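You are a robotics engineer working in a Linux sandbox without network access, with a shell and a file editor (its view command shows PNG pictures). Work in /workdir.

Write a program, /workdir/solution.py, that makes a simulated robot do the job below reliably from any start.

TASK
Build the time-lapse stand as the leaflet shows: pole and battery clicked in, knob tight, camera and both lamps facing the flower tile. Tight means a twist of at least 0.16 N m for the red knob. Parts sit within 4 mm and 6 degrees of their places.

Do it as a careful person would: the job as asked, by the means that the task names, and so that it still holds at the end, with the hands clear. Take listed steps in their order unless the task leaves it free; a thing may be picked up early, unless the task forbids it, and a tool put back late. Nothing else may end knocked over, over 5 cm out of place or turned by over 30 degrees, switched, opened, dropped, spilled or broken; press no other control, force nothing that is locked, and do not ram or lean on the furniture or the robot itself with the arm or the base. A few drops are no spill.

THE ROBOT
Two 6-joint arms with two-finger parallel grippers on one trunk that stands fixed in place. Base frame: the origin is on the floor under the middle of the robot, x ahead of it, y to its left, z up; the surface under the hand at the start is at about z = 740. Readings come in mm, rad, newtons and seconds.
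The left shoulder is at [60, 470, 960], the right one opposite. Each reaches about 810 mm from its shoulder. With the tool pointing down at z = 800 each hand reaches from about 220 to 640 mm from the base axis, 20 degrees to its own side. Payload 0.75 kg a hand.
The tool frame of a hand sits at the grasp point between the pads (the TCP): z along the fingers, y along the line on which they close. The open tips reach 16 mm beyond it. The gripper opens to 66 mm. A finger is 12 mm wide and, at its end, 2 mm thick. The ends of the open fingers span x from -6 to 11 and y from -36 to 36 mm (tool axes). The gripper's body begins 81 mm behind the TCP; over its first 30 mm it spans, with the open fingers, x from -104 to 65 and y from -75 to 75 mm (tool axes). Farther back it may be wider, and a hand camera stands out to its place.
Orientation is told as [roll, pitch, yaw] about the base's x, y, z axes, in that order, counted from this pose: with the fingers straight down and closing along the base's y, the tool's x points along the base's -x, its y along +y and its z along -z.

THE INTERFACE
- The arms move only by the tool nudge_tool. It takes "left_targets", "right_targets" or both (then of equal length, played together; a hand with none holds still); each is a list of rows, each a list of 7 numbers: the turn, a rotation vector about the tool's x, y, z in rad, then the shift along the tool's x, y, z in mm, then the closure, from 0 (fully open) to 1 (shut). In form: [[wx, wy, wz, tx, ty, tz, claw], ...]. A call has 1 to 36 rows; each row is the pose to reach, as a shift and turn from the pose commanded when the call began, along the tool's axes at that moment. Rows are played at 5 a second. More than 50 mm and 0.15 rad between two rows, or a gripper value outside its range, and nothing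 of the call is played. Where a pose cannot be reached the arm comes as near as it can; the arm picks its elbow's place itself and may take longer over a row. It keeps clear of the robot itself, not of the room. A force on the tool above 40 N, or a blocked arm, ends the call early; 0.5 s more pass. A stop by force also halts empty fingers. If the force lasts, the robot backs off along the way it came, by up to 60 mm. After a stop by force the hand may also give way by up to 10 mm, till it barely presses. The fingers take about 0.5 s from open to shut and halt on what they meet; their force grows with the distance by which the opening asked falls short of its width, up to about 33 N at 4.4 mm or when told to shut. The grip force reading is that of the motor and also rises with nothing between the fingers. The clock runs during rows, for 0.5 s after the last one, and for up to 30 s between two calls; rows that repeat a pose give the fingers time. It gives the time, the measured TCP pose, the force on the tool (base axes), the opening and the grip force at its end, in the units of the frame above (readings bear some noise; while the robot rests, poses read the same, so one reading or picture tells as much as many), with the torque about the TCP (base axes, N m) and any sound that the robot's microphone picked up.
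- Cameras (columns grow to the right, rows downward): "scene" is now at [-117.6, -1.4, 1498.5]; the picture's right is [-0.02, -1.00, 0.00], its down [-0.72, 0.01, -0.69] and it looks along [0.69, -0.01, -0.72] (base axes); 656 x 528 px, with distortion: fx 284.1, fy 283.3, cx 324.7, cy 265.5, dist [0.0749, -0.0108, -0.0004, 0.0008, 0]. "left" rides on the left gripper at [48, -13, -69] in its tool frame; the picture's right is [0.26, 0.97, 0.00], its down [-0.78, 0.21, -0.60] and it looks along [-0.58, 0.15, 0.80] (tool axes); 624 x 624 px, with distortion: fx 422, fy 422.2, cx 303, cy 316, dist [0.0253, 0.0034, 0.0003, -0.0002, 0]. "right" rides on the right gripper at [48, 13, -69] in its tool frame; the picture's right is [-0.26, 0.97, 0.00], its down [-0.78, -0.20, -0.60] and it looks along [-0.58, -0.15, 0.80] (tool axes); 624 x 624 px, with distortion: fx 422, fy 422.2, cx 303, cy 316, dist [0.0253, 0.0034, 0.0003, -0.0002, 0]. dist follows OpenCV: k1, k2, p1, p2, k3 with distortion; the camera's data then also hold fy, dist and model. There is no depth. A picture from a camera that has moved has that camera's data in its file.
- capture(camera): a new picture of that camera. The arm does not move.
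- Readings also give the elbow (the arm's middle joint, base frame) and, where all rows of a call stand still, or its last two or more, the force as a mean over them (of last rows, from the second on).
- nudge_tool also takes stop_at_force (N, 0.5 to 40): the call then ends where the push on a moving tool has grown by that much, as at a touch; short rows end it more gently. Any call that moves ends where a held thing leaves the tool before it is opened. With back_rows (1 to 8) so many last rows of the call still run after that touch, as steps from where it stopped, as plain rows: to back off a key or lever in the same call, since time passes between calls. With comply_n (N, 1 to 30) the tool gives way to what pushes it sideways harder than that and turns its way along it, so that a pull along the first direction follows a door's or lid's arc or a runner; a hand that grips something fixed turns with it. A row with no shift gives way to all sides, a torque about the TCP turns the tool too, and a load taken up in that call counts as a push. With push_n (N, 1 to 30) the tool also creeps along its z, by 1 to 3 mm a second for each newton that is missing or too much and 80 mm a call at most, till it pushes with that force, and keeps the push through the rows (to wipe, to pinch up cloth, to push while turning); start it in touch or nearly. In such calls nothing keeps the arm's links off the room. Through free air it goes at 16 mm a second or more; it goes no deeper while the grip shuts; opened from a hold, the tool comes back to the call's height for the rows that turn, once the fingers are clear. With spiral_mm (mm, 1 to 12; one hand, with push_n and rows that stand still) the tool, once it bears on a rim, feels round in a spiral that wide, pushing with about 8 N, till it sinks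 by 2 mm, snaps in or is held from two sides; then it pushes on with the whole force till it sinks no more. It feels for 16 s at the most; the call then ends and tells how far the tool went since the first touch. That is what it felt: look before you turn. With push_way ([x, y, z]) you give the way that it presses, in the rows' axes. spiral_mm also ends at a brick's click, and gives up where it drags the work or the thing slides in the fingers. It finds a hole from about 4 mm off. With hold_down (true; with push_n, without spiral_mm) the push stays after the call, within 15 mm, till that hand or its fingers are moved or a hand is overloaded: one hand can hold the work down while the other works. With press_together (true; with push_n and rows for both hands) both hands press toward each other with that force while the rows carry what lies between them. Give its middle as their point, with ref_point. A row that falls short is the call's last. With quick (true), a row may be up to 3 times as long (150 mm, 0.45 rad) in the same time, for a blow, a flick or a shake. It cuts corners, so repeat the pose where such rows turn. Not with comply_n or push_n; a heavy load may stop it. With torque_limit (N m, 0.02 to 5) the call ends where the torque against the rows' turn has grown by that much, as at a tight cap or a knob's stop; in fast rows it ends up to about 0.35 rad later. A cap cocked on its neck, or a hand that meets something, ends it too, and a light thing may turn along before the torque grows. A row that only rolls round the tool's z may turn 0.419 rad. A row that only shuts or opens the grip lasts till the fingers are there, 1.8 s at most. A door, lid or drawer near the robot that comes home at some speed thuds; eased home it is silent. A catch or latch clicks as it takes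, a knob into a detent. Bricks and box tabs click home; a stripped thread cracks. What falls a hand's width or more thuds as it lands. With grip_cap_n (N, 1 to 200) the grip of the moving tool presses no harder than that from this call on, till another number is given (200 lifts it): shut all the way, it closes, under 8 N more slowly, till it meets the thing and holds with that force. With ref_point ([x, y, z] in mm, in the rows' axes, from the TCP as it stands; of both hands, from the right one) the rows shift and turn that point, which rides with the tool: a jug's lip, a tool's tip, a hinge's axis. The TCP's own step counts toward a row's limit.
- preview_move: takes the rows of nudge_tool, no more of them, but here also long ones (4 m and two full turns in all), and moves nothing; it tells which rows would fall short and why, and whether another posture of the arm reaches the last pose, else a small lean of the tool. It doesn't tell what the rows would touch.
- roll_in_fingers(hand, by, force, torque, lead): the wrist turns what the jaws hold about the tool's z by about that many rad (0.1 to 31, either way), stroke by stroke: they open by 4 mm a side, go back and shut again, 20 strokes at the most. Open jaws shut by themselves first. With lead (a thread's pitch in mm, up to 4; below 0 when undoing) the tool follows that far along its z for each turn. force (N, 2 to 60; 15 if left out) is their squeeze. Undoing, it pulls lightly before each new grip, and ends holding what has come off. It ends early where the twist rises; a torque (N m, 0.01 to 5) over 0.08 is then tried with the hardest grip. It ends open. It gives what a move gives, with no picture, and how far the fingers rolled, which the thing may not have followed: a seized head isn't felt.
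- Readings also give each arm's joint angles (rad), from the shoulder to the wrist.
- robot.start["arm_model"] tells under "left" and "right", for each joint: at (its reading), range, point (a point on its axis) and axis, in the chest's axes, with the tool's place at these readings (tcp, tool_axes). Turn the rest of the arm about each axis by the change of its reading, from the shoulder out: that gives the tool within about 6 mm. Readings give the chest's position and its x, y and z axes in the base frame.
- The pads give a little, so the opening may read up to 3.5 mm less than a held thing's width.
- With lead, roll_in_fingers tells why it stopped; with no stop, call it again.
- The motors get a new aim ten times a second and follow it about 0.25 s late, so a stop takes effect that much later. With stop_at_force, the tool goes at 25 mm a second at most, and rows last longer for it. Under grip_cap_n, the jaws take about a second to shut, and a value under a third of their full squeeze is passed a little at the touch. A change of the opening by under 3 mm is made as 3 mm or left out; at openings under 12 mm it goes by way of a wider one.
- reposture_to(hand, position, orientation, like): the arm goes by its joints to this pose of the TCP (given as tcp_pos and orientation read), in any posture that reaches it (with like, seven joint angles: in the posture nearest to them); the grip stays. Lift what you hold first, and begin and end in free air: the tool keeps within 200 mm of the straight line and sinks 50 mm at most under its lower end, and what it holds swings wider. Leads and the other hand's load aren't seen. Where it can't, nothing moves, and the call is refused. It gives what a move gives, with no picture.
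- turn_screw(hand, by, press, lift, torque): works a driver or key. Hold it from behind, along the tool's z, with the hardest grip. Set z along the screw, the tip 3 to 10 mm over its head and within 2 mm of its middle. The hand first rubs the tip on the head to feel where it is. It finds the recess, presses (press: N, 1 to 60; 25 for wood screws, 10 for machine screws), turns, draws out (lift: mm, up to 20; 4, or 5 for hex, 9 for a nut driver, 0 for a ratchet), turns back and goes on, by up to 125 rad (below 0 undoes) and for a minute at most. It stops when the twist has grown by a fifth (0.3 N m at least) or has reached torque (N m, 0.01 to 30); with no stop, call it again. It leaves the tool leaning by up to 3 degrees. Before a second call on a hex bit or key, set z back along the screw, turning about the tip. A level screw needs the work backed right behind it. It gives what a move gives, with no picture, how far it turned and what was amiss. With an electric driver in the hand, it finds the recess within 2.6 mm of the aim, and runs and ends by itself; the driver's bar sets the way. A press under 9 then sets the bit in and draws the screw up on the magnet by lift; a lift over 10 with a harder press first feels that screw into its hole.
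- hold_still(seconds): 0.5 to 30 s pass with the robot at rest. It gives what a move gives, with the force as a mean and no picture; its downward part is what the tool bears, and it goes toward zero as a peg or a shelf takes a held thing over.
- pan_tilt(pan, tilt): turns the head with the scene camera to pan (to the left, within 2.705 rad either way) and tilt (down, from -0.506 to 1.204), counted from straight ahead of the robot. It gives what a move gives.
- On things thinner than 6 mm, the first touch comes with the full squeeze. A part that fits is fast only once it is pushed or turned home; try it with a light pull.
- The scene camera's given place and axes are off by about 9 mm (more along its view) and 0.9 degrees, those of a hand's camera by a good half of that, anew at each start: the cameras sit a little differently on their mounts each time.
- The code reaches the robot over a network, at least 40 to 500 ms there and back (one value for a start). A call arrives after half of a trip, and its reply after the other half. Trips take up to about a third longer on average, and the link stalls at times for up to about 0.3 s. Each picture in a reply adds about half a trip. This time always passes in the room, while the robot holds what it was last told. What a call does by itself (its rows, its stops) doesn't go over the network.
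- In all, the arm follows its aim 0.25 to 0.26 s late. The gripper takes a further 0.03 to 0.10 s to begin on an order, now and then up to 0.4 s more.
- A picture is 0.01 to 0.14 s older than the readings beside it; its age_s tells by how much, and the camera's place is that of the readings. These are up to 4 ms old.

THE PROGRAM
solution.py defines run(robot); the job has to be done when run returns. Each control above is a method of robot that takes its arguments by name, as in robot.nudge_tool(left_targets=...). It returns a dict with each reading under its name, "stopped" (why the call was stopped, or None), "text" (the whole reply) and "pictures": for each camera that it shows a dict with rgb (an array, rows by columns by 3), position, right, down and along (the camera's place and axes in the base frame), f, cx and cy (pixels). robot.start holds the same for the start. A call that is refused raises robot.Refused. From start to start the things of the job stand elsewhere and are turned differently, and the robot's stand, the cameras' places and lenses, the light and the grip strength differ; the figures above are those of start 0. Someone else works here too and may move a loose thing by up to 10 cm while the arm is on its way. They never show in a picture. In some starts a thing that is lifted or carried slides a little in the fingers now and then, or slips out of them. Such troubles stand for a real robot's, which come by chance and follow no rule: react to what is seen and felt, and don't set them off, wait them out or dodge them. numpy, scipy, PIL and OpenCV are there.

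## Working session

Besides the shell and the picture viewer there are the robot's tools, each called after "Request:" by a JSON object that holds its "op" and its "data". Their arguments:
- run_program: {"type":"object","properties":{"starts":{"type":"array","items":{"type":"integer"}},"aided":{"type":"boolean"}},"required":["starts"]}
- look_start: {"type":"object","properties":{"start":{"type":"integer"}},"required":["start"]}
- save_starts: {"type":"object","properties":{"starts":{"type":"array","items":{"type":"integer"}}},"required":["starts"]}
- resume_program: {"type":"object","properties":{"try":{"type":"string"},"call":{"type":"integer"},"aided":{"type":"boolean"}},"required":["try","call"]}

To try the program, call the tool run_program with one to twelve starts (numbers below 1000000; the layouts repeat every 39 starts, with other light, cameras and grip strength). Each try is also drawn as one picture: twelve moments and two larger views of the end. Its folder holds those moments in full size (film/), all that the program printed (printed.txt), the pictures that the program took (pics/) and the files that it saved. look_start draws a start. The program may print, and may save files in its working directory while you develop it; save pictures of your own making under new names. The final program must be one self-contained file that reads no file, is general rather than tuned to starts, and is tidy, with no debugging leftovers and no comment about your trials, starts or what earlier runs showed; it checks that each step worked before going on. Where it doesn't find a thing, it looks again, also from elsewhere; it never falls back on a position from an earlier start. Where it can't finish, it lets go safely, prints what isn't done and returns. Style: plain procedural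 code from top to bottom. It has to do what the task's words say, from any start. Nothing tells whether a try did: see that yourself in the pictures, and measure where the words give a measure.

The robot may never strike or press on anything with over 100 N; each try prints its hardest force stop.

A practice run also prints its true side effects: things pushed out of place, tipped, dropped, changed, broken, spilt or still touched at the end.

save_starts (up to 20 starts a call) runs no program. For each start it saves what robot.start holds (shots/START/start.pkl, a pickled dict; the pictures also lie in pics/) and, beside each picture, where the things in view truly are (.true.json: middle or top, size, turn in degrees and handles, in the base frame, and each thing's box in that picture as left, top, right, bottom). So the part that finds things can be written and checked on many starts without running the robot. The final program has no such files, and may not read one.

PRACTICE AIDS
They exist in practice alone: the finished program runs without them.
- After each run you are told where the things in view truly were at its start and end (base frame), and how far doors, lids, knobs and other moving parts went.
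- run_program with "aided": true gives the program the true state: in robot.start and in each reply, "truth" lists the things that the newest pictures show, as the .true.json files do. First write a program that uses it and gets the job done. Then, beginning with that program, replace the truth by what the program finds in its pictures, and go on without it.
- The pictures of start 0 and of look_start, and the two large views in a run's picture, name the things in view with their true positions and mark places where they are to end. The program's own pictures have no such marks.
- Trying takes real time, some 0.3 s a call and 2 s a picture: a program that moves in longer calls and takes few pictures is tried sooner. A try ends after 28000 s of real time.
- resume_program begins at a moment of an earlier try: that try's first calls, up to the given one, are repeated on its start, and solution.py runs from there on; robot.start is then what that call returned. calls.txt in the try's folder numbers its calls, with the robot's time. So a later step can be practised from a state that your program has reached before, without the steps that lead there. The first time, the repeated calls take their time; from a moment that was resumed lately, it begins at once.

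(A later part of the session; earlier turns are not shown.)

```bash
cd /workdir; cat src/40_paths.py src/62_calibrate.py src/64_survey.py src/66_tracking.py
```

```text
# ---------------------------------------------------------------- free space

HAND_BODY = np.r_[
    np.c_[grid([-22, 22], np.linspace(-75, 75, 9), [-82, -108]), [4] * 36],
    np.c_[grid([-102, -80, -60, -40], [-23, 0, 23], [-92, -135]), [4] * 24],
    np.c_[grid([-15, 15], [-20, 0, 20], [-78]), [3] * 6],
    [[0, 0, z, 38] for z in (-130, -165, -200)]]
HAND_CAMERA = np.c_[grid([43, 64], [-14, 0, 14], [-61, -84]), [3] * 12]
FINGER_SKIN = np.array([(-0.5 - 22.3 * u + a * (10 + 35 * u), 5.9 * u + b * (1.6 + 22.4 * u), 15.8 - 64.4 * u, 2 * u)
                        for u in (0, 0.08, 0.17, 0.28, 0.42, 0.6, 0.8, 1) for a in (0, 0.5, 1) for b in (0, 1)]
                       + [(x, y, -64, 2) for x in (-26, 27) for y in (6, 33)])


def hand_balls(arm, opening):
    """Balls (x, y, z, radius) that cover the hand, in the tool's frame."""
    finger = FINGER_SKIN + [0, opening / 2, 0, 0]
    return np.r_[finger, finger * [1, -1, 1, 1], HAND_BODY, HAND_CAMERA - [0, 13 * arm.side, 0, 0]]


def limb_points(arm, q, tools):
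    """Points along the forearm and the outer half of the upper arm."""
    elbow, wrist = chain(arm, q)[0], apply(tools, -HAND * Z)
    return np.stack([wrist + u * (elbow - wrist) for u in (0.2, 0.35, 0.5, 0.67, 0.83, 1)]
                    + [elbow + u * (arm.shoulder - elbow) for u in (0.25, 0.5)], -2)


def room_left(P, radii, ignore=(), each=False):
    """For each set of balls, or each ball, the least distance to the table, the room and the known things."""
    x, y, z = np.moveaxis(P, -1, 0)
    free = np.minimum.reduce([z - job.floor, np.maximum(x - 185, z - 845), np.maximum(job.back - x, z - 1030),
                              job.width - np.abs(y - job.centre), 860 - x]) - radii
    radii = np.broadcast_to(radii, free.shape)
    for thing in job.things:
        if thing.pose is None or thing in ignore:
            continue
        near = z - radii < apply(thing.pose, thing.shape.corners)[:, 2].max() + 30
        local = apply(inv(thing.pose), P[near])
        gap = norm(np.maximum(np.abs(local - thing.shape.middle) - thing.shape.half, 0))
        close = gap - radii[near] < 30
        gap[close] = np.maximum(outside(thing.shape, local[close]), np.where(gap[close] > 0, gap[close], -99))
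        free[near] = np.minimum(free[near], gap - radii[near])
    return np.minimum(free if each else free.min(-1), 30)


def clearance(arm, q, opening, ignore=(), load=None):
    """How far the arm, and the points of a load in the tool's frame, keep from everything at each of the joints q."""
    tools, balls = tool_pose(arm, q), hand_balls(arm, opening)
    if load is not None:
        balls = np.r_[balls, np.c_[load, np.zeros(len(load))]]
    hand, limbs = apply(tools, balls[:, :3]), limb_points(arm, q, tools)
    P, radii = np.concatenate([hand, limbs], 1), np.r_[balls[:, 3], [42] * limbs.shape[1]]
    free = room_left(P, radii, ignore)
    plain = balls[:, 3] < 10
    own = norm(hand[:, plain, None] - limbs[:, None, 1:3]).min((1, 2)) - 32
    stand = np.maximum(norm(hand[..., :2] - arm.shoulder[:2]) - 110, hand[..., 2] - 1030).min(1)
    return np.minimum.reduce([free, 2 * own, stand])


def apart(arm, q, other):
    """The distance between this arm at each of the joints q and the other arm where it stands."""
    def balls(a, joints):
        tools = tool_pose(a, joints)
        hand = np.array([[0, 0, -15.0], [0, 45, -80], [0, -45, -80], [-65, 0, -115], [30, 0, -85], [0, 0, -170]])
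        return np.concatenate([apply(tools, hand), limb_points(a, joints, tools)], -2)
    return norm(balls(arm, q)[:, :, None] - balls(other, other.q)).min((1, 2)) - 110


def other_arm(arm):
    return job.arms[arm is job.arms[0]]


def load_points(arm):
    if arm.held is None:
        return None
    return apply(arm.grip, np.r_[some(arm.held.shape.points, 70), some(arm.held.shape.corners, 24)])


def free_at(arm, q):
    """The clearance of the arm as it is, with what it holds, at each of the joints q."""
    return np.minimum(clearance(arm, q, arm.opening, [arm.held], load_points(arm)), apart(arm, q, other_arm(arm)))


def raised(arm, q):
    """Postures above q that can serve as way points."""
    M = tool_pose(arm, q)
    inward = unit((arm.shoulder - M[:3, 3]) * [1, 1, 0])
    moves = [up * Z + back * inward for up, back in ((40, 0), (90, 0), (90, 50), (160, 30), (230, 90))]
    above, margin = solve(arm, shift(moves + [-70 * M[:3, 2]]) @ M)
    return [q] + list(above[margin > -0.02])


def route(arm, goal):
    """A short way through joint readings to the goal that keeps clear of everything."""
    ends = np.array([arm.q, goal])
    end_points, end_room = tool_pose(arm, ends)[:, :3, 3], free_at(arm, ends)
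    weights = np.array([450, 450, 350, 130, 180, 110])
    known = {}

    def spare(a, b):
        key = tuple(np.r_[a, b])
        if key not in known:
            q = np.linspace(a, b, int(norm((b - a) * weights) / 14) + 2)
            from_ends = norm(tool_pose(arm, q)[:, None, :3, 3] - end_points)
            known[key] = (free_at(arm, q) - np.minimum((end_room + 0.25 * from_ends).min(1), 28)).min()
        return known[key]

    high = np.r_[(arm.q[0] + goal[0]) / 2, arm.rest[1:5], goal[5]]
    ways = [[arm.q, a] + via + [b, goal] for a in raised(arm, arm.q) for b in raised(arm, goal)
            for via in ([], [high], [arm.rest])]
    best, most = None, -12
    for way in sorted(ways, key=lambda w: norm(np.diff(w, axis=0) * weights).sum()):
        least = 0
        for a, b in zip(way, way[1:]):
            if least > most:
                least = min(least, spare(a, b))
        if least > most:
            best, most = way, least
        if most > -2:
            break
    if best is None:
        raise Trouble('no free way for the %s arm' % arm.name)
    return [b for a, b in zip(best, best[1:]) if np.abs(b - a).max() > 1e-9] or [goal]


def travel(arm, goal):
    """Takes the arm through free air to these joint readings."""
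    other = other_arm(arm)
    if apart(arm, np.linspace(arm.q, goal, 12), other).min() < 40 and np.abs(other.q - other.rest).max() > 0.1:
        park(other)
    way = route(arm, goal)
    arm.goal, arm.trim = tool_pose(arm, goal), np.zeros(6)
    stopped = play(arm, way, 28 if arm.held else 40, start=arm.q)
    if stopped:
        arm.goal = tool_pose(arm)
        raise Trouble('the %s arm was stopped on its way: %s' % (arm.name, stopped))


def park(arm):
    if np.abs(arm.q - arm.rest).max() > 0.1:
        arm.goal = tool_pose(arm, arm.rest)
        play(arm, route(arm, arm.rest), 40, start=arm.q)


# ---------------------------------------------------------------- calibrating the arms

def sight(view, thing, wide):
    """Fits a known thing in one view whose own place is in doubt by up to wide rad."""
    local = inv(view.pose) @ thing.pose
    P, along = sharp_edges(thing.shape, local, view, blockers(view, [thing])[:1])
    if len(P) < 20:
        return None
    steps = np.arange(-wide, wide + 1e-6, 0.012)
    turns = grid(steps, steps, np.linspace(-0.7, 0.7, 5) * wide)
    match = edge_match(view, P, along, turn(turns) @ local)
    fits = []
    for _ in range(3):
        best = turns[match.argmax()]
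        match[norm(turns - best) < 0.03] = -1
        loose = Record(**{**vars(view), 'pose': view.pose @ turn(-best),
                                   'slack': np.diag(np.repeat([0.05, 20.0], 3) ** 2)})
        result = fit(thing.shape, thing.pose, [loose], [1e-4] * 6, [thing], (7, 5, 3, 2, 1.2, 0.8))
        fits.append((result.score * result.amount ** 0.3, result.score, inv(loose.pose) @ result.parts[0].pose))
        if result.score > 0.85:
            break
    _, score, local = max(fits, key=lambda f: f[0])
    return Record(q=view.q, local=local, score=score)


def on_table(x, y, angle):
    return shift([x, y, TABLE]) @ turn(Z, angle)


def calibrate(base):
    """Finds both arms' errors and the base's pose from all sightings of the base."""
    def misses(x):
        out = [x[3:] / np.tile(CALIBRATION_SPREAD, 2)]
        for arm, errors in zip(job.arms, x[3:].reshape(2, -1)):
            if arm.sightings:
                cameras = tool_pose(arm, np.array([s.q for s in arm.sightings]), errors) @ arm.mount
                seen = cameras @ np.array([s.local for s in arm.sightings])
                out.append((untwist(inv(on_table(*x[:3])) @ seen) / np.repeat([0.004, 1.2], 3)).ravel())
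        return np.concatenate(out)

    start = np.r_[base.pose[:2, 3], heading(base.pose), job.arms[0].errors, job.arms[1].errors]
    scale = np.r_[5, 5, 0.01, np.tile(CALIBRATION_SPREAD, 2)]
    x = least_squares(misses, start, x_scale=scale, loss='soft_l1', f_scale=2.5).x
    base.pose = on_table(*x[:3])
    for arm, errors in zip(job.arms, x[3:].reshape(2, -1)):
        arm.errors = errors
        arm.goal = tool_pose(arm, arm.aim)
        arm.doubt = (0.005, 1.5) if len(arm.sightings) > 3 else (0.03, 6.0)


# ---------------------------------------------------------------- looking round

PARTS = ['battery', 'knob', 'tile', 'camera', 'boom', 'pole', 'lamp', 'lamp', 'weight']
# The least edge score and surface score at which a fit is believed.
LEAST = {'pole': (0.5, 0.0), 'lamp board': (0.45, 0.4), 'weight': (0.62, 0.25), 'tile': (0.68, 0.25),
         'camera': (0.62, 0.25), 'leaflet': (0.6, 0.2)}


def middle(thing):
    return apply(thing.pose, thing.shape.middle)


def free_arm(point):
    """The nearer arm, or the other one if that holds something."""
    arm = job.arms[int(point[1] < 0)]
    return arm if arm.held is None else other_arm(arm)


def look(arm, target, distance, earlier=(), lowest=0.9, bend=0.0):
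    """Takes a picture of the target, from above or unlike the earlier ones. bend values unlike joint angles."""
    target = np.asarray(target, float)
    if arm.held is None and arm.opening < OPEN - 3:
        set_opening(arm, OPEN)
    for scale in (1, 1.25, 0.8, 1.6, 2):
        q, ways = viewpoints(arm, target, distance * scale, lowest)
        if len(q):
            break
    else:
        raise Trouble('the %s camera has no free view of %s' % (arm.name, target.round()))
    unlike = [norm(ways - unit(target - v.pivot)) + bend * norm((q - v.q) * [2, 2, 2, 1, 1, 0.5]) for v in earlier]
    worth = (np.min(unlike, 0) if earlier else -2 * ways[:, 2]) - 0.1 * np.abs(q - arm.q).max(1)
    travel(arm, q[worth.argmax()])
    return snapshot(arm)


def look_round(arm, target, distance, count, earlier=(), lowest=0.9):
    views = list(earlier)
    for _ in range(count):
        views.append(look(arm, target, distance, views, lowest))
    return views


def believed(thing, result):
    score, skin = LEAST.get(thing.name, (0.68, 0.35))
    return (result is not None and result.amount > 12 and result.score > score
            and (result.skin >= skin or result.score > 0.88 and result.amount > 40))


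def measure(thing, views, spread=(0.06, 3.0)):
    """Fits a thing near where it is thought to be. Gives the fit, or None if the thing is not there."""
    spread = np.repeat(spread, 3)
    if RESTS[thing.name] is FLAT or thing.seat is not None:
        spread[[0, 1, 5]] = 0.004, 0.004, 0.8
    result = fit(thing.shape, thing.pose, views, spread, [thing])
    result.skin = skin_score(thing, result)
    job.last_fit = (result.score, result.skin, result.amount)
    return result if believed(thing, result) else None


def place_at(thing, M):
    """Notes a thing's pose. What is built on it goes along."""
    for other in job.things:
        if other.seat is thing:
            place_at(other, M @ inv(thing.pose) @ other.pose)
    thing.pose = M


def calibrate_arm(arm, base):
    """Measures the camera's mount and the arm's errors from views of the base in many postures."""
    views = [snapshot(arm), look(arm, [490, 20 * arm.side, TABLE], 450)]
    find_mount(arm, views)
    learn_table_colour(arm, views)
    del views[0]
    for attempt in range(14):
        locate_view(views[-1])
        if base.pose is None:
            result = search(base, views[-1:], np.array([490, 0]), 260)
            base.pose = result.pose if result is not None and result.score > 0.6 else None
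        sighting = base.pose is not None and sight(views[-1], base, 0.13 if len(arm.sightings) < 3 else 0.05)
        views[-1].maps.clear()
        if sighting and sighting.score > 0.75:
            arm.sightings.append(sighting)
            calibrate(base)
        elif not job.arms[0].sightings:
            base.pose = None
        if len(arm.sightings) == 7:
            return [v for v in views if not locate_view(v)]
        if base.pose is None:
            views.append(look(arm, [490, 0, TABLE], 450, views))
        else:
            views.append(look(arm, middle(base), 300 + 50 * (attempt % 2), views, 0.75, 3.0))
    raise Trouble('the base was not seen well by the %s camera' % arm.name)


def table_edge(views):
    """How far ahead the table begins."""
    top, seen = evidence(views, TOP, ())
    weights = np.minimum(seen[0, 70:-70, :75], 1)
    profile = (top[0, 70:-70, :75] * weights).sum(0) / (weights.sum(0) + 5)
    return CORNER[0] + CELL * (np.convolve(profile, [1] * 8 + [-1] * 8, 'valid').argmax() + 7.5)


def survey():
    """Calibrates both arms and finds every thing on the table."""
    job.things = [Record(name=name, shape=SHAPES[name], pose=None, seat=None, failures=[], last=None, done=False)
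                  for name in ['base', 'lamp board', 'boom board', 'leaflet'] + PARTS]
    for arm in job.arms:
        park(arm)
    of_base, of_side = [], {}
    for arm in job.arms:
        of_base += calibrate_arm(arm, named('base'))
        y = 270 * arm.side
        of_side[arm.side] = look_round(arm, [470, y, TABLE], 400, 3) + [look(arm, [x, y, TABLE], 380) for x in (630, 360)]
        travel(arm, solve(arm, shift([330, 200 * arm.side, 1100]) @ turn(Z, -0.3 * arm.side) @ turn(Y, np.pi - 0.3))[0])
        of_side[arm.side] += [snapshot(arm), of_base[-7]]
        park(arm)
    both = of_side[1] + of_side[-1]
    for view in both:
        locate_view(view)
    job.edge = table_edge(both)
    for thing in job.things[1:]:
        side = -1 if thing.name in ('boom board', 'tile', 'camera', 'boom') else 1
        thing.last = np.array([470, 280 * side, TABLE])
        if thing.name == 'leaflet':
            result = search(thing, both)
        else:
            result = search(thing, of_side[side], thing.last, 220 if 'board' in thing.name else 400)
        if believed(thing, result):
            thing.pose = result.pose
    if named('leaflet').pose is not None:
        job.back = 860
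    if all(t.pose is not None for t in job.things[1:3]):
        job.centre, job.width = (middle(job.things[1]) + middle(job.things[2]))[1] / 2, 650
    job.floor, job.first_heading = TABLE, heading(named('base').pose)
# ---------------------------------------------------------------- keeping track of things

def root_of(thing):
    return thing if thing.seat is None else root_of(thing.seat)


def riders(thing):
    """All that is built on a thing."""
    return [t for other in job.things if other.seat is thing for t in [other] + riders(other)]


def remeasure(thing, views, spread=(0.06, 3.0)):
    """Like measure, but where the fit is poor it also starts from places round about."""
    was, best = thing.pose, measure(thing, views, spread)
    for angle in LOBES:
        if best is not None and best.score > 0.83:
            break
        thing.pose = shift(7 * level(angle)) @ was
        result = measure(thing, views, spread)
        if result is not None and (best is None or result.score > best.score + 0.02):
            best = result
    thing.pose = was
    return best


def refresh(views, besides):
    """Corrects the poses of the loose things that these views show."""
    for thing in job.things:
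        if thing.pose is not None and thing.seat is None and thing not in besides and thing.name != 'leaflet':
            result = measure(thing, views, (0.04, 2.0))
            if result is not None and result.score > 0.75 and result.amount > 0.12 * len(thing.shape.points):
                place_at(thing, result.pose)


def find(thing):
    """Searches for a thing: round its last place, then from ever more places over the table."""
    built = [(t, inv(thing.pose) @ t.pose) for t in riders(thing)]
    spots = [(x, y) for y in (0, 280, -280) for x in (380, 600)]
    last = thing.last = thing.last if thing.pose is None else middle(thing)
    spots = [last[:2]] + sorted(spots, key=lambda s: norm(s - last[:2]))
    for t in [thing] + [t for t, _ in built]:
        t.pose = None
    views = []
    try:
        for spot in spots:
            target = np.r_[spot, TABLE + 15]
            views = views[-6:] + look_round(free_arm(target), target, 430 if built else 340, 3)
            result = search(thing, views, target, 230)
            if result is None or result.score < 0.5:
                continue
            thing.pose = result.pose
            close = look_round(free_arm(result.centre), result.centre, 400 if built else 230, 2)
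            result = best_fit(thing, close + views[-3:], close)
            if result is not None:
                thing.pose = result.pose
                refresh(close, [thing])
                return close
            thing.pose = None
        raise Trouble('the %s is not to be seen' % thing.name)
    finally:
        for t, local in built:
            t.pose = None if thing.pose is None else thing.pose @ local


def best_fit(thing, views, close):
    """The fit of a thing in close views; where it is poor, the best one that a search near by gives."""
    best = measure(thing, close)
    if (best is None or best.score < 0.82) and not riders(thing):
        was, result = thing.pose, search(thing, views, middle(thing), 70)
        if result is not None:
            thing.pose = result.pose
            result = measure(thing, close)
            thing.pose = was
        if result is not None and (best is None or result.score > best.score + 0.03):
            best = result
    return best


def inspect(thing):
    """Looks closely at a thing and at what lies round it, or searches for it. Gives the views."""
    if thing.pose is not None:
        large = RESTS[thing.name] is FLAT
        views = look_round(free_arm(middle(thing)), middle(thing), 330 if large else 220, 2)
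        result = remeasure(thing, views) if large else best_fit(thing, views, views)
        if result is not None:
            place_at(thing, result.pose)
            refresh(views, [thing])
            return views
    return find(thing)
```

```bash
cd /workdir; cat src/70_planning.py src/72_places.py; cat dev/wrap.py dev/lg.sh dev/ed.py
```

```text
# ---------------------------------------------------------------- choosing grasps

# Where a thing can be held: the point between the pads, the closing line, the width there,
# how far the finger tips reach past the point, and a cost.
HOLDS = {
    'base': [((0, 65, 39), axis, 36.1, 8, 0) for axis in (X, Y)]
            + [((x, -40, 32), axis, 28.1, 7, 0) for x in (-102, 102) for axis in (X, Y)],
    'battery': [((0, 0, 25), Y, 26, 9, 0), ((0, 0, 18), Y, 26, 9, 0.1), ((0, 0, 18), Z, 36, 9, 0.2),
                ((0, 0, 23), X, 56, 8, 0.7), ((0, 0, 18), X, 56, 8, 0.8), ((0, 0, 28), X, 56, 8, 0.9),
                ((18, 0, 18), Y, 26, 9, 0.6), ((-18, 0, 18), Y, 26, 9, 0.6)],
    'tile': [((0, 0, 12), axis, 56, 5.5, 0.3) for axis in (X, Y)]
            + [(18 * level(a) + 8 * Z, Z, 16, 9, 1) for a in np.arange(4) * np.pi / 2],
    'lamp': [((0, 0, z), axis, 18, 8, cost) for z, cost in ((38, 0.5), (52, 0.2), (66, 0)) for axis in (X, Y)]
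            + [(apply(LAMP_HEAD, -3 * Z), X, 44, 8, 0.4), (apply(LAMP_HEAD, 4 * Z), LAMP_HEAD[:3, 1], 13.7, 9, 0.7)],
    'pole': [((0, 0, z), axis, 26, 9, cost) for z, cost in ((55, 0), (70, 0), (90, 0), (127, 0)) for axis in (X, Y)]
            + [((0, 0, 153), axis, 16, 8, 0.4) for axis in (X, Y)],
    'boom': [((0, 0, 13), X, 32, 9, 0), ((0, -32, 10), X, 22, 7, 1.2), ((0, 0, 22), Y, 32, 4.5, 2)],
    'knob': [((0, 0, 19), level(a + np.pi / 6), 35.3, 8, 0) for a in LOBES[:3]]
            + [((0, 0, 19), level(a), 39, 8, 0.8) for a in LOBES[:3]] + [((0, 0, 12), Z, 24.7, 6, 1.5)],
    'camera': [((0, 0, 28), Y, 40, 8, 0), ((0, 0, 23), Y, 40, 9, 0.1), ((0, 0, 28), X, 56, 8, 0.7),
               ((0, 0, 23), X, 56, 8, 0.8)] + [((x, 0, 23), Z, 26.8, 8, 1) for x in (-20, 20)],
    'weight': [((0, 0, 12), level(a), 38, 8, 0) for a in np.arange(6) * np.pi / 6]
              + [(12 * level(a) + 10 * Z, Z, 20, 6, 1) for a in LOBES],
}
PAD_X, TIP = 4.0, 15.8
STAND_OFF, LIFT = 45.0, 40.0
NEVER = 1e3
GRASPS = {}


def grasps_of(thing):
    """All poses of the tool in a thing's frame at which the hand fits round it, with their widths and costs."""
    if thing.name not in GRASPS:
        rows = []
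        for point, axis, width, bite, cost in HOLDS[thing.name]:
            along = unit(np.cross(axis, Z if abs(axis[2]) < 0.9 else X))
            fingers, balls = finger_shape(width + 2), [hand_balls(arm, width + 2) for arm in job.arms]
            for closing in (axis, -axis):
                frame = shift(point)
                frame[:3, :3] = np.array([along, closing, np.cross(along, closing)]).T
                for G in frame @ turn(Y, np.radians(np.arange(0, 360, 7.5))) @ shift([-PAD_X, 0, bite - TIP]):
                    inside = apply(inv(G), thing.shape.points)
                    if (all((outside(thing.shape, apply(G, b[:, :3])) > b[:, 3]).all() for b in balls)
                            and outside(fingers, inside).min() > 0):
                        rows.append((G, width, cost))
        GRASPS[thing.name] = Record(poses=np.array([r[0] for r in rows]), widths=np.array([r[1] for r in rows]),
                                    costs=np.array([r[2] for r in rows]))
    return GRASPS[thing.name]


def reach_cost(arm, tools):
    """How awkward tool poses are for the arm, and its joints there."""
    q, margin = solve(arm, tools)
    cost = (0.06 / np.maximum(margin, 0.01) + 0.8 * (1 - tools[..., 2, 2] ** 2) + 0.15 * q[..., 3] ** 2
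            + 6 * np.maximum(1.4 - q[..., 2], 0) ** 2)
    return np.where(margin > 0.02, cost, NEVER), q


def grasp_room(arm, tools, opening, ignore):
    """The room round the hand at each pose; it counts for less the farther it is from the finger tips."""
    balls = hand_balls(arm, opening)
    scale = 1 + np.maximum(10 - balls[:, 2], 0) / 45
    room = (room_left(apply(tools, balls[:, :3]), balls[:, 3], ignore, each=True) / scale).min(-1)
    edges = np.concatenate([apply(t.pose, t.shape.points) for t in job.things if t.pose is not None and t not in ignore])
    edges = edges[norm(edges - tools[:, :3, 3].mean(0)) < 120]
    open_ones = np.flatnonzero(room > 0)
    if len(edges) and len(open_ones):
        gaps = outside(finger_shape(opening), apply(inv(tools[open_ones]), edges[:: len(edges) // 400 + 1]))
        room[open_ones] = np.minimum(room[open_ones], gaps.min(-1))
    return room


def room_cost(arm, thing, M, chosen, ignore=()):
    """What it costs, in room and reach on the way in and out, to hold a thing at M with these grasps."""
    grasps = grasps_of(thing)
    tools, widths = M @ grasps.poses[chosen], grasps.widths[chosen]
    back, above = tools @ shift(-STAND_OFF * Z), shift(LIFT * Z) @ tools
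    room = np.full(len(tools), 30.0)
    for width in set(widths):
        for poses, opening in ((tools, gape(width)), (tools, width), (tools @ shift(-20 * Z), gape(width)),
                               (back, OPEN), (above, width)):
            i = np.flatnonzero((widths == width) & (room > 0.8))
            if len(i):
                room[i] = np.minimum(room[i], grasp_room(arm, poses[i], opening, [thing, *ignore]))
    q, margin = solve(arm, np.array([tools, back, above]))
    limbs = room_left(limb_points(arm, q[0], tools), 42.0, [thing])
    good = (room > 0.8) & (limbs > 10) & (margin.min(0) > -0.03) & (np.ptp(q, axis=0).max(-1) < 0.9)
    return np.where(good, 2.5 / (np.maximum(room, 0) + 0.3) + 10 * np.maximum(0.04 - margin.min(0), 0), NEVER)


def gape(width):
    return min(width + 11, OPEN)


def stroke_lobes(arm, M, grasps):
    """For each grasp of the knob at M, by how many lobes one stroke can turn it."""
    cost, q = reach_cost(arm, M @ turn(Z, -np.arange(17) * np.pi / 12)[:, None] @ grasps.poses)
    fine = (cost < 4) & (np.abs(np.diff(q, axis=0, prepend=q[:1])).max(-1) < 0.6) & (grasps.poses[:, 2, 2] < -0.4)
    return np.maximum(np.cumprod(fine, 0).sum(0) - 1, 0) // 4 * (grasps.widths == 35.3)


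def plan_moves(thing, goals, stops=(), ignore=()):
    """The cheapest way of bringing a thing to one of the goal places, by way of up to three of the stops.

    Gives its cost and its moves, each an arm, a grasp and a place.
    """
    grasps = grasps_of(thing)
    places = [Record(pose=thing.pose, holder=None, cost=0.0), *goals, *stops]
    poses, risks = np.array([p.pose for p in places]), np.array([p.cost for p in places])
    count, sockets = len(grasps.poses), np.array([p.holder is not None for p in places])
    costs = np.full((len(places), 2, count), NEVER, np.float32)
    p, g = np.nonzero(poses[:, 2, :3] @ grasps.poses[:, :3, 2].T < -0.35)
    for a, arm in enumerate(job.arms):
        near = norm(poses[p, :3, 3] - arm.shoulder) < 850
        tools = poses[p[near]] @ grasps.poses[g[near]]
        blind = 4 * np.maximum(tools[:, 2, :3] @ arm.mount[:3, 2] + 0.55, 0)
        costs[p[near], a, g[near]] = reach_cost(arm, tools)[0] + blind * sockets[p[near]]
    for i, goal in enumerate(goals, 1):
        for a, arm in enumerate(job.arms):
            if goal.holder is not None and thing.name == 'pole':
                costs[i, a] += 0.015 * grasps.poses[:, 2, 3]
            if goal.holder is not None and thing.name == 'knob':
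                costs[i, a] += np.array([NEVER, 3, 0.3, 0, 0])[stroke_lobes(arm, goal.pose, grasps)]
    costs[0] += np.array([penalty(thing, arm, grasps) for arm in job.arms])
    examined = set()
    flat, each = costs.reshape(len(places), -1), np.tile(grasps.costs, 2) + 2
    for _ in range(400):
        arrive, steps = np.r_[0, [NEVER] * (len(places) - 1)], []
        for _ in range(4 if len(stops) else 1):
            lifted = arrive[:, None] + flat
            source = lifted.argmin(0)
            lowered = lifted.min(0) + each + flat
            arrive = lowered.min(1) + risks
            arrive[0] = NEVER
            steps.append((arrive.copy(), lowered.argmin(1), source))
            arrive[1:1 + len(goals)] = NEVER
        total, last, end = min((s[0][1 + i], k, 1 + i) for k, s in enumerate(steps) for i in range(len(goals)))
        if total >= NEVER:
            break
        moves, doubtful = [], set()
        for _, grasp, source in steps[last::-1]:
            a, g = divmod(grasp[end], count)
            moves.insert(0, Record(arm=job.arms[a], grasp=g, place=places[end]))
            doubtful |= {(end, a), (source[grasp[end]], a)} - examined
            end = source[grasp[end]]
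        if not doubtful:
            return total, moves
        for i, a in doubtful:
            chosen = np.flatnonzero(costs[i, a] < NEVER)
            costs[i, a, chosen] += room_cost(job.arms[a], thing, poses[i], chosen, ignore)
        examined |= doubtful
    return NEVER, []


def penalty(thing, arm, grasps):
    """What is added to grasps like those that have failed on this thing."""
    extra = np.zeros(len(grasps.poses))
    for failed_arm, failed in thing.failures:
        alike = np.abs(grasps.poses[:, :3, 1] @ grasps.poses[failed, :3, 1]) > 0.9
        alike &= norm(grasps.poses[:, :3, 3] - grasps.poses[failed, :3, 3]) < 8
        extra += alike * (0.7 + 0.5 * (failed_arm is arm) * (grasps.poses[:, :3, 0] @ grasps.poses[failed, :3, 0] > 0.9))
    return extra


# ---------------------------------------------------------------- places

HALVES, QUARTERS = turn(Z, np.arange(2) * np.pi), turn(Z, np.arange(4) * np.pi / 2)
# Where each part belongs: what holds it, its poses there, and how deep it slides in.
SEATS = {
    'battery': ('base', shift([78, 65, 20]) @ HALVES, 12),
    'tile': ('base', shift([0, -40, 20]) @ QUARTERS, 4),
    'lamp': ('base', [shift([102 * s, -40, 20]) @ turn(Z, -s * np.pi / 2) for s in (1, -1)], 18),
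    'pole': ('base', shift([0, 65, 20]) @ QUARTERS, 26),
    'boom': ('base', [shift([0, 65, 160])], 23.5),
    'knob': ('boom', shift(24 * Z) @ turn(Z, LOBES), 10),
    'camera': ('boom', shift([0, -105, -5.7]) @ HALVES, 7.7),
    'weight': ('boom', shift([0, 52, 9.7]) @ turn(Z, np.arange(12) * np.pi / 6), 28),
}
CATCHES = ('battery', 'pole')
# The ways of lying in which a part may be put down in between.
STEADY = {'battery': [EYE, turn(X, np.pi / 2), turn(X, -np.pi / 2)], 'tile': [EYE, turn(X, np.pi / 2)],
          'lamp': RESTS['lamp'][1:], 'pole': list(turn(X, np.pi / 2) @ QUARTERS), 'boom': [EYE],
          'knob': [EYE, turn(X, np.pi), turn(X, np.pi / 2)], 'camera': [EYE, turn(X, np.pi), turn(X, np.pi / 2), turn(X, -np.pi / 2)],
          'weight': [EYE]}


def socket_place(holder, local, depth, cost=0.0):
    return Record(pose=holder.pose @ local, holder=holder, local=local, depth=depth, cost=cost)


def vacant(place, thing):
    return all(t is thing or t.pose is None or norm(t.pose[:3, 3] - place.pose[:3, 3]) > 9 for t in job.things)


def seats_of(thing):
    holder, poses, depth = SEATS[thing.name]
    places = [socket_place(named(holder), local, depth) for local in poses]
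    return [p for p in places if thing.name != 'lamp' or vacant(p, thing)]


def floor_plan(solids, edge=True):
    """For each cell over the table, its distance from these solids, each given with its pose, and from the edge."""
    image = np.ones(CELLS, np.uint8)
    image[:, :edge * int((job.edge - CORNER[0]) / CELL)] = 0
    for solid, M in solids:
        cells = (apply(M, solid.rings.reshape(-1, 3)) - CORNER)[:, :2] / CELL
        cv2.fillConvexPoly(image, cv2.convexHull(cells.round().astype(np.int32)), 0)
    return np.broadcast_to(CELL * cv2.distanceTransform(image, cv2.DIST_L2, 3), (len(LEVELS), *CELLS))


def solids_of(things, plates=True):
    return [(solid, t.pose) for t in things if t.pose is not None
            for solid in t.shape.solids[int(not plates and 'board' in t.name):]]


def free_places(thing, count, avoid=()):
    """Places on the table and the boards where a thing can lie clear of the others and of the solids to avoid."""
    gaps = floor_plan(solids_of([t for t in job.things if t is not thing and t.seat is None], False) + list(avoid))
    places, shape = [], thing.shape
    points = np.r_[some(shape.points, 60), some(shape.corners, 16)]
    for _ in range(20 * count):
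        spot = job.random.uniform([job.edge + 25, -480, 0], [600, 480, 0]) * [1, job.random.choice([0.4, 1]), 1]
        spot[1] += job.centre / 2
        spot[2] = surface_height(spot[None])[0]
        way = job.random.integers(len(STEADY[thing.name]))
        M = shift(spot) @ turn(Z, job.random.uniform(0, 2 * np.pi)) @ resting(shape, STEADY[thing.name][way])
        P = apply(M, points)
        gap = look_up(gaps, P).min()
        if gap > 9 and (surface_height(P + 6 * unit((P - spot) * [1, 1, 0])) == spot[2]).all():
            places.append(Record(pose=M, holder=None, cost=20 / gap))
        if len(places) == count:
            break
    return places


def stops_of(thing):
    """Places where a thing may be put down to be taken anew."""
    places = free_places(thing, 240)
    if thing.name == 'lamp':
        base, board = named('base'), named('lamp board')
        sockets = [(base, [102 * s, -40, 20], 18) for s in (1, -1)]
        sockets += [(board, [50, y, 6], 14) for y in (70, -10) if board.pose is not None]
        upright = [socket_place(holder, shift(p) @ R, depth, 2.0) for holder, p, depth in sockets for R in QUARTERS]
        places += [p for p in upright if vacant(p, None)]
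    return places
"""development wrapper: call counter, checkpoints, truth diagnostics"""
import sys,pickle,os,time,glob,json; sys.path.insert(0,'/workdir/dev')
import sol
from sol import *
np.set_printoptions(precision=2,suppress=True,linewidth=180)
NAMES={'stand base':'base','flower tile':'tile','camera boom':'boom','counterweight':'weight','little camera':'camera','little lamp':'lamp','orange battery':'battery','square pole':'pole','red knob':'knob','pole and lamp board':'lamp board','boom and camera board':'boom board','camera stand leaflet':'leaflet'}
LOG=open('log.txt','a')
def log(*a): print('[%d]'%job.robot.n,*a,file=LOG,flush=True)
class Proxy:
    def __init__(s,r,n=0): s.r,s.n,s.start,s.Refused,s.truth=r,n,r.start,r.Refused,None
    def trace(s,*values):
        out=[]; thing=None
        for v in values:
            if isinstance(v,Record) and hasattr(v,'shape'): thing=v; v=where(v)
            elif isinstance(v,list) and v and isinstance(v[0],Record): v=show(v,thing)
            elif isinstance(v,float): v=round(v,2)
            out.append(fmt(v))
        log(*out)
    def __getattr__(s,k):
        def f(**a):
            out=getattr(s.r,k)(**a); s.n+=1
            if out.get('truth'): s.truth=out['truth']
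            if k!='capture':
                extra=[l for l in out['text'].split('\n') if not l.split(':')[0].split(' ')[0].split('_')[0] in('left','right','time','chest','head','stops','') ]
                if extra or out.get('stopped'): log('   ',k,{x:y for x,y in a.items() if 'targets' not in x and x not in('push_way','position','orientation','like','hand')},'|',' / '.join(extra).replace('the commanded pose is now the measured one','').replace('tool went since the first touch','went')[:300])
            return out
        return f
def checkpoint(tag):
    d={k:v for k,v in vars(job).items() if k not in('robot','reading')}
    pickle.dump((job.robot.n,d),open('ck_%s.pkl'%tag,'wb')); log('checkpoint',tag)
def restore(robot,path):
    n,d=pickle.load(open(path,'rb')); vars(job).update(d)
    for t in job.things: t.shape=SHAPES[t.name]; vars(t).setdefault('failures',[]); vars(t).setdefault('done',False); vars(t).setdefault('last',np.array([470.,0,740]))
    for a in job.arms: vars(a).setdefault('trim',np.zeros(6))
    job.sounds=''
    if robot is not None:
        job.robot=Proxy(robot,n)
        if 'left_tcp_pos' in robot.start: note(robot.start)
def begin(robot):
    job.robot, job.reading, job.random, job.things = Proxy(robot), robot.start, np.random.default_rng(0), []
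    job.floor, job.back, job.sounds = 925, 610, ''
    job.centre, job.width = 0, 590
    job.arms = [make_arm('left',1), make_arm('right',-1)]
def where(t):
    return '%s %s yaw %.0f tilt %.0f'%(t.name,middle(t).round(),np.degrees(heading(t.pose)),np.degrees(tilt(t.pose))) if t.pose is not None else t.name+' NONE'
def deg(x): return np.r_[np.degrees(x[:3]),x[3:]].round(1)
def state(arm,goal,tag):
    P=tool_pose(arm)@arm.grip
    log(tag,'off',deg(untwist(inv(goal)@P)),'F',arm.force,'w',arm.opening)
def fmt(v):
    if isinstance(v,tuple): return ' '.join(str(fmt(x)) for x in v)
    if isinstance(v,np.ndarray): return deg(v) if v.shape==(6,) and np.abs(v[:3]).max()<1.6 else v.round(1)
    return v
def show(moves,t):
    g=grasps_of(t); o=[]; M=t.pose
    for m in moves:
        G=g.poses[m.grasp]; a=180-np.degrees(tilt(M@G)); M=m.place.pose; b=180-np.degrees(tilt(M@G))
        o.append('%s w%d z%d %d>%d to %s%s'%(m.arm.name[0],g.widths[m.grasp],G[2,3],a,b,M[:2,3].round(),'S' if m.place.holder else ''))
    return '; '.join(o)
#!/bin/bash
# usage: lg.sh RUNPREFIX [grep-args]
for d in /workdir/runs/$1*; do cut -c1-330 $d/log.txt | sed "s/  */ /g; s/\[ /[/g; s/\.\([] ]\)/\1/g"; tail -n 12 $d/printed.txt; done
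def ed(name,*pairs):
    import glob
    p=glob.glob('/workdir/src/'+name+'*')[0] if name[0].isdigit() else '/workdir/'+name; s=open(p).read()
    for a,b in zip(pairs[::2],pairs[1::2]):
        if isinstance(a,tuple):
            i=s.index(a[0]); j=s.index(a[1],i) if a[1] else len(s); s=s[:i]+b+s[j:]
        else:
            assert s.count(a)==1,(name,s.count(a),a); s=s.replace(a,b)
    open(p,'w').write(s)
```

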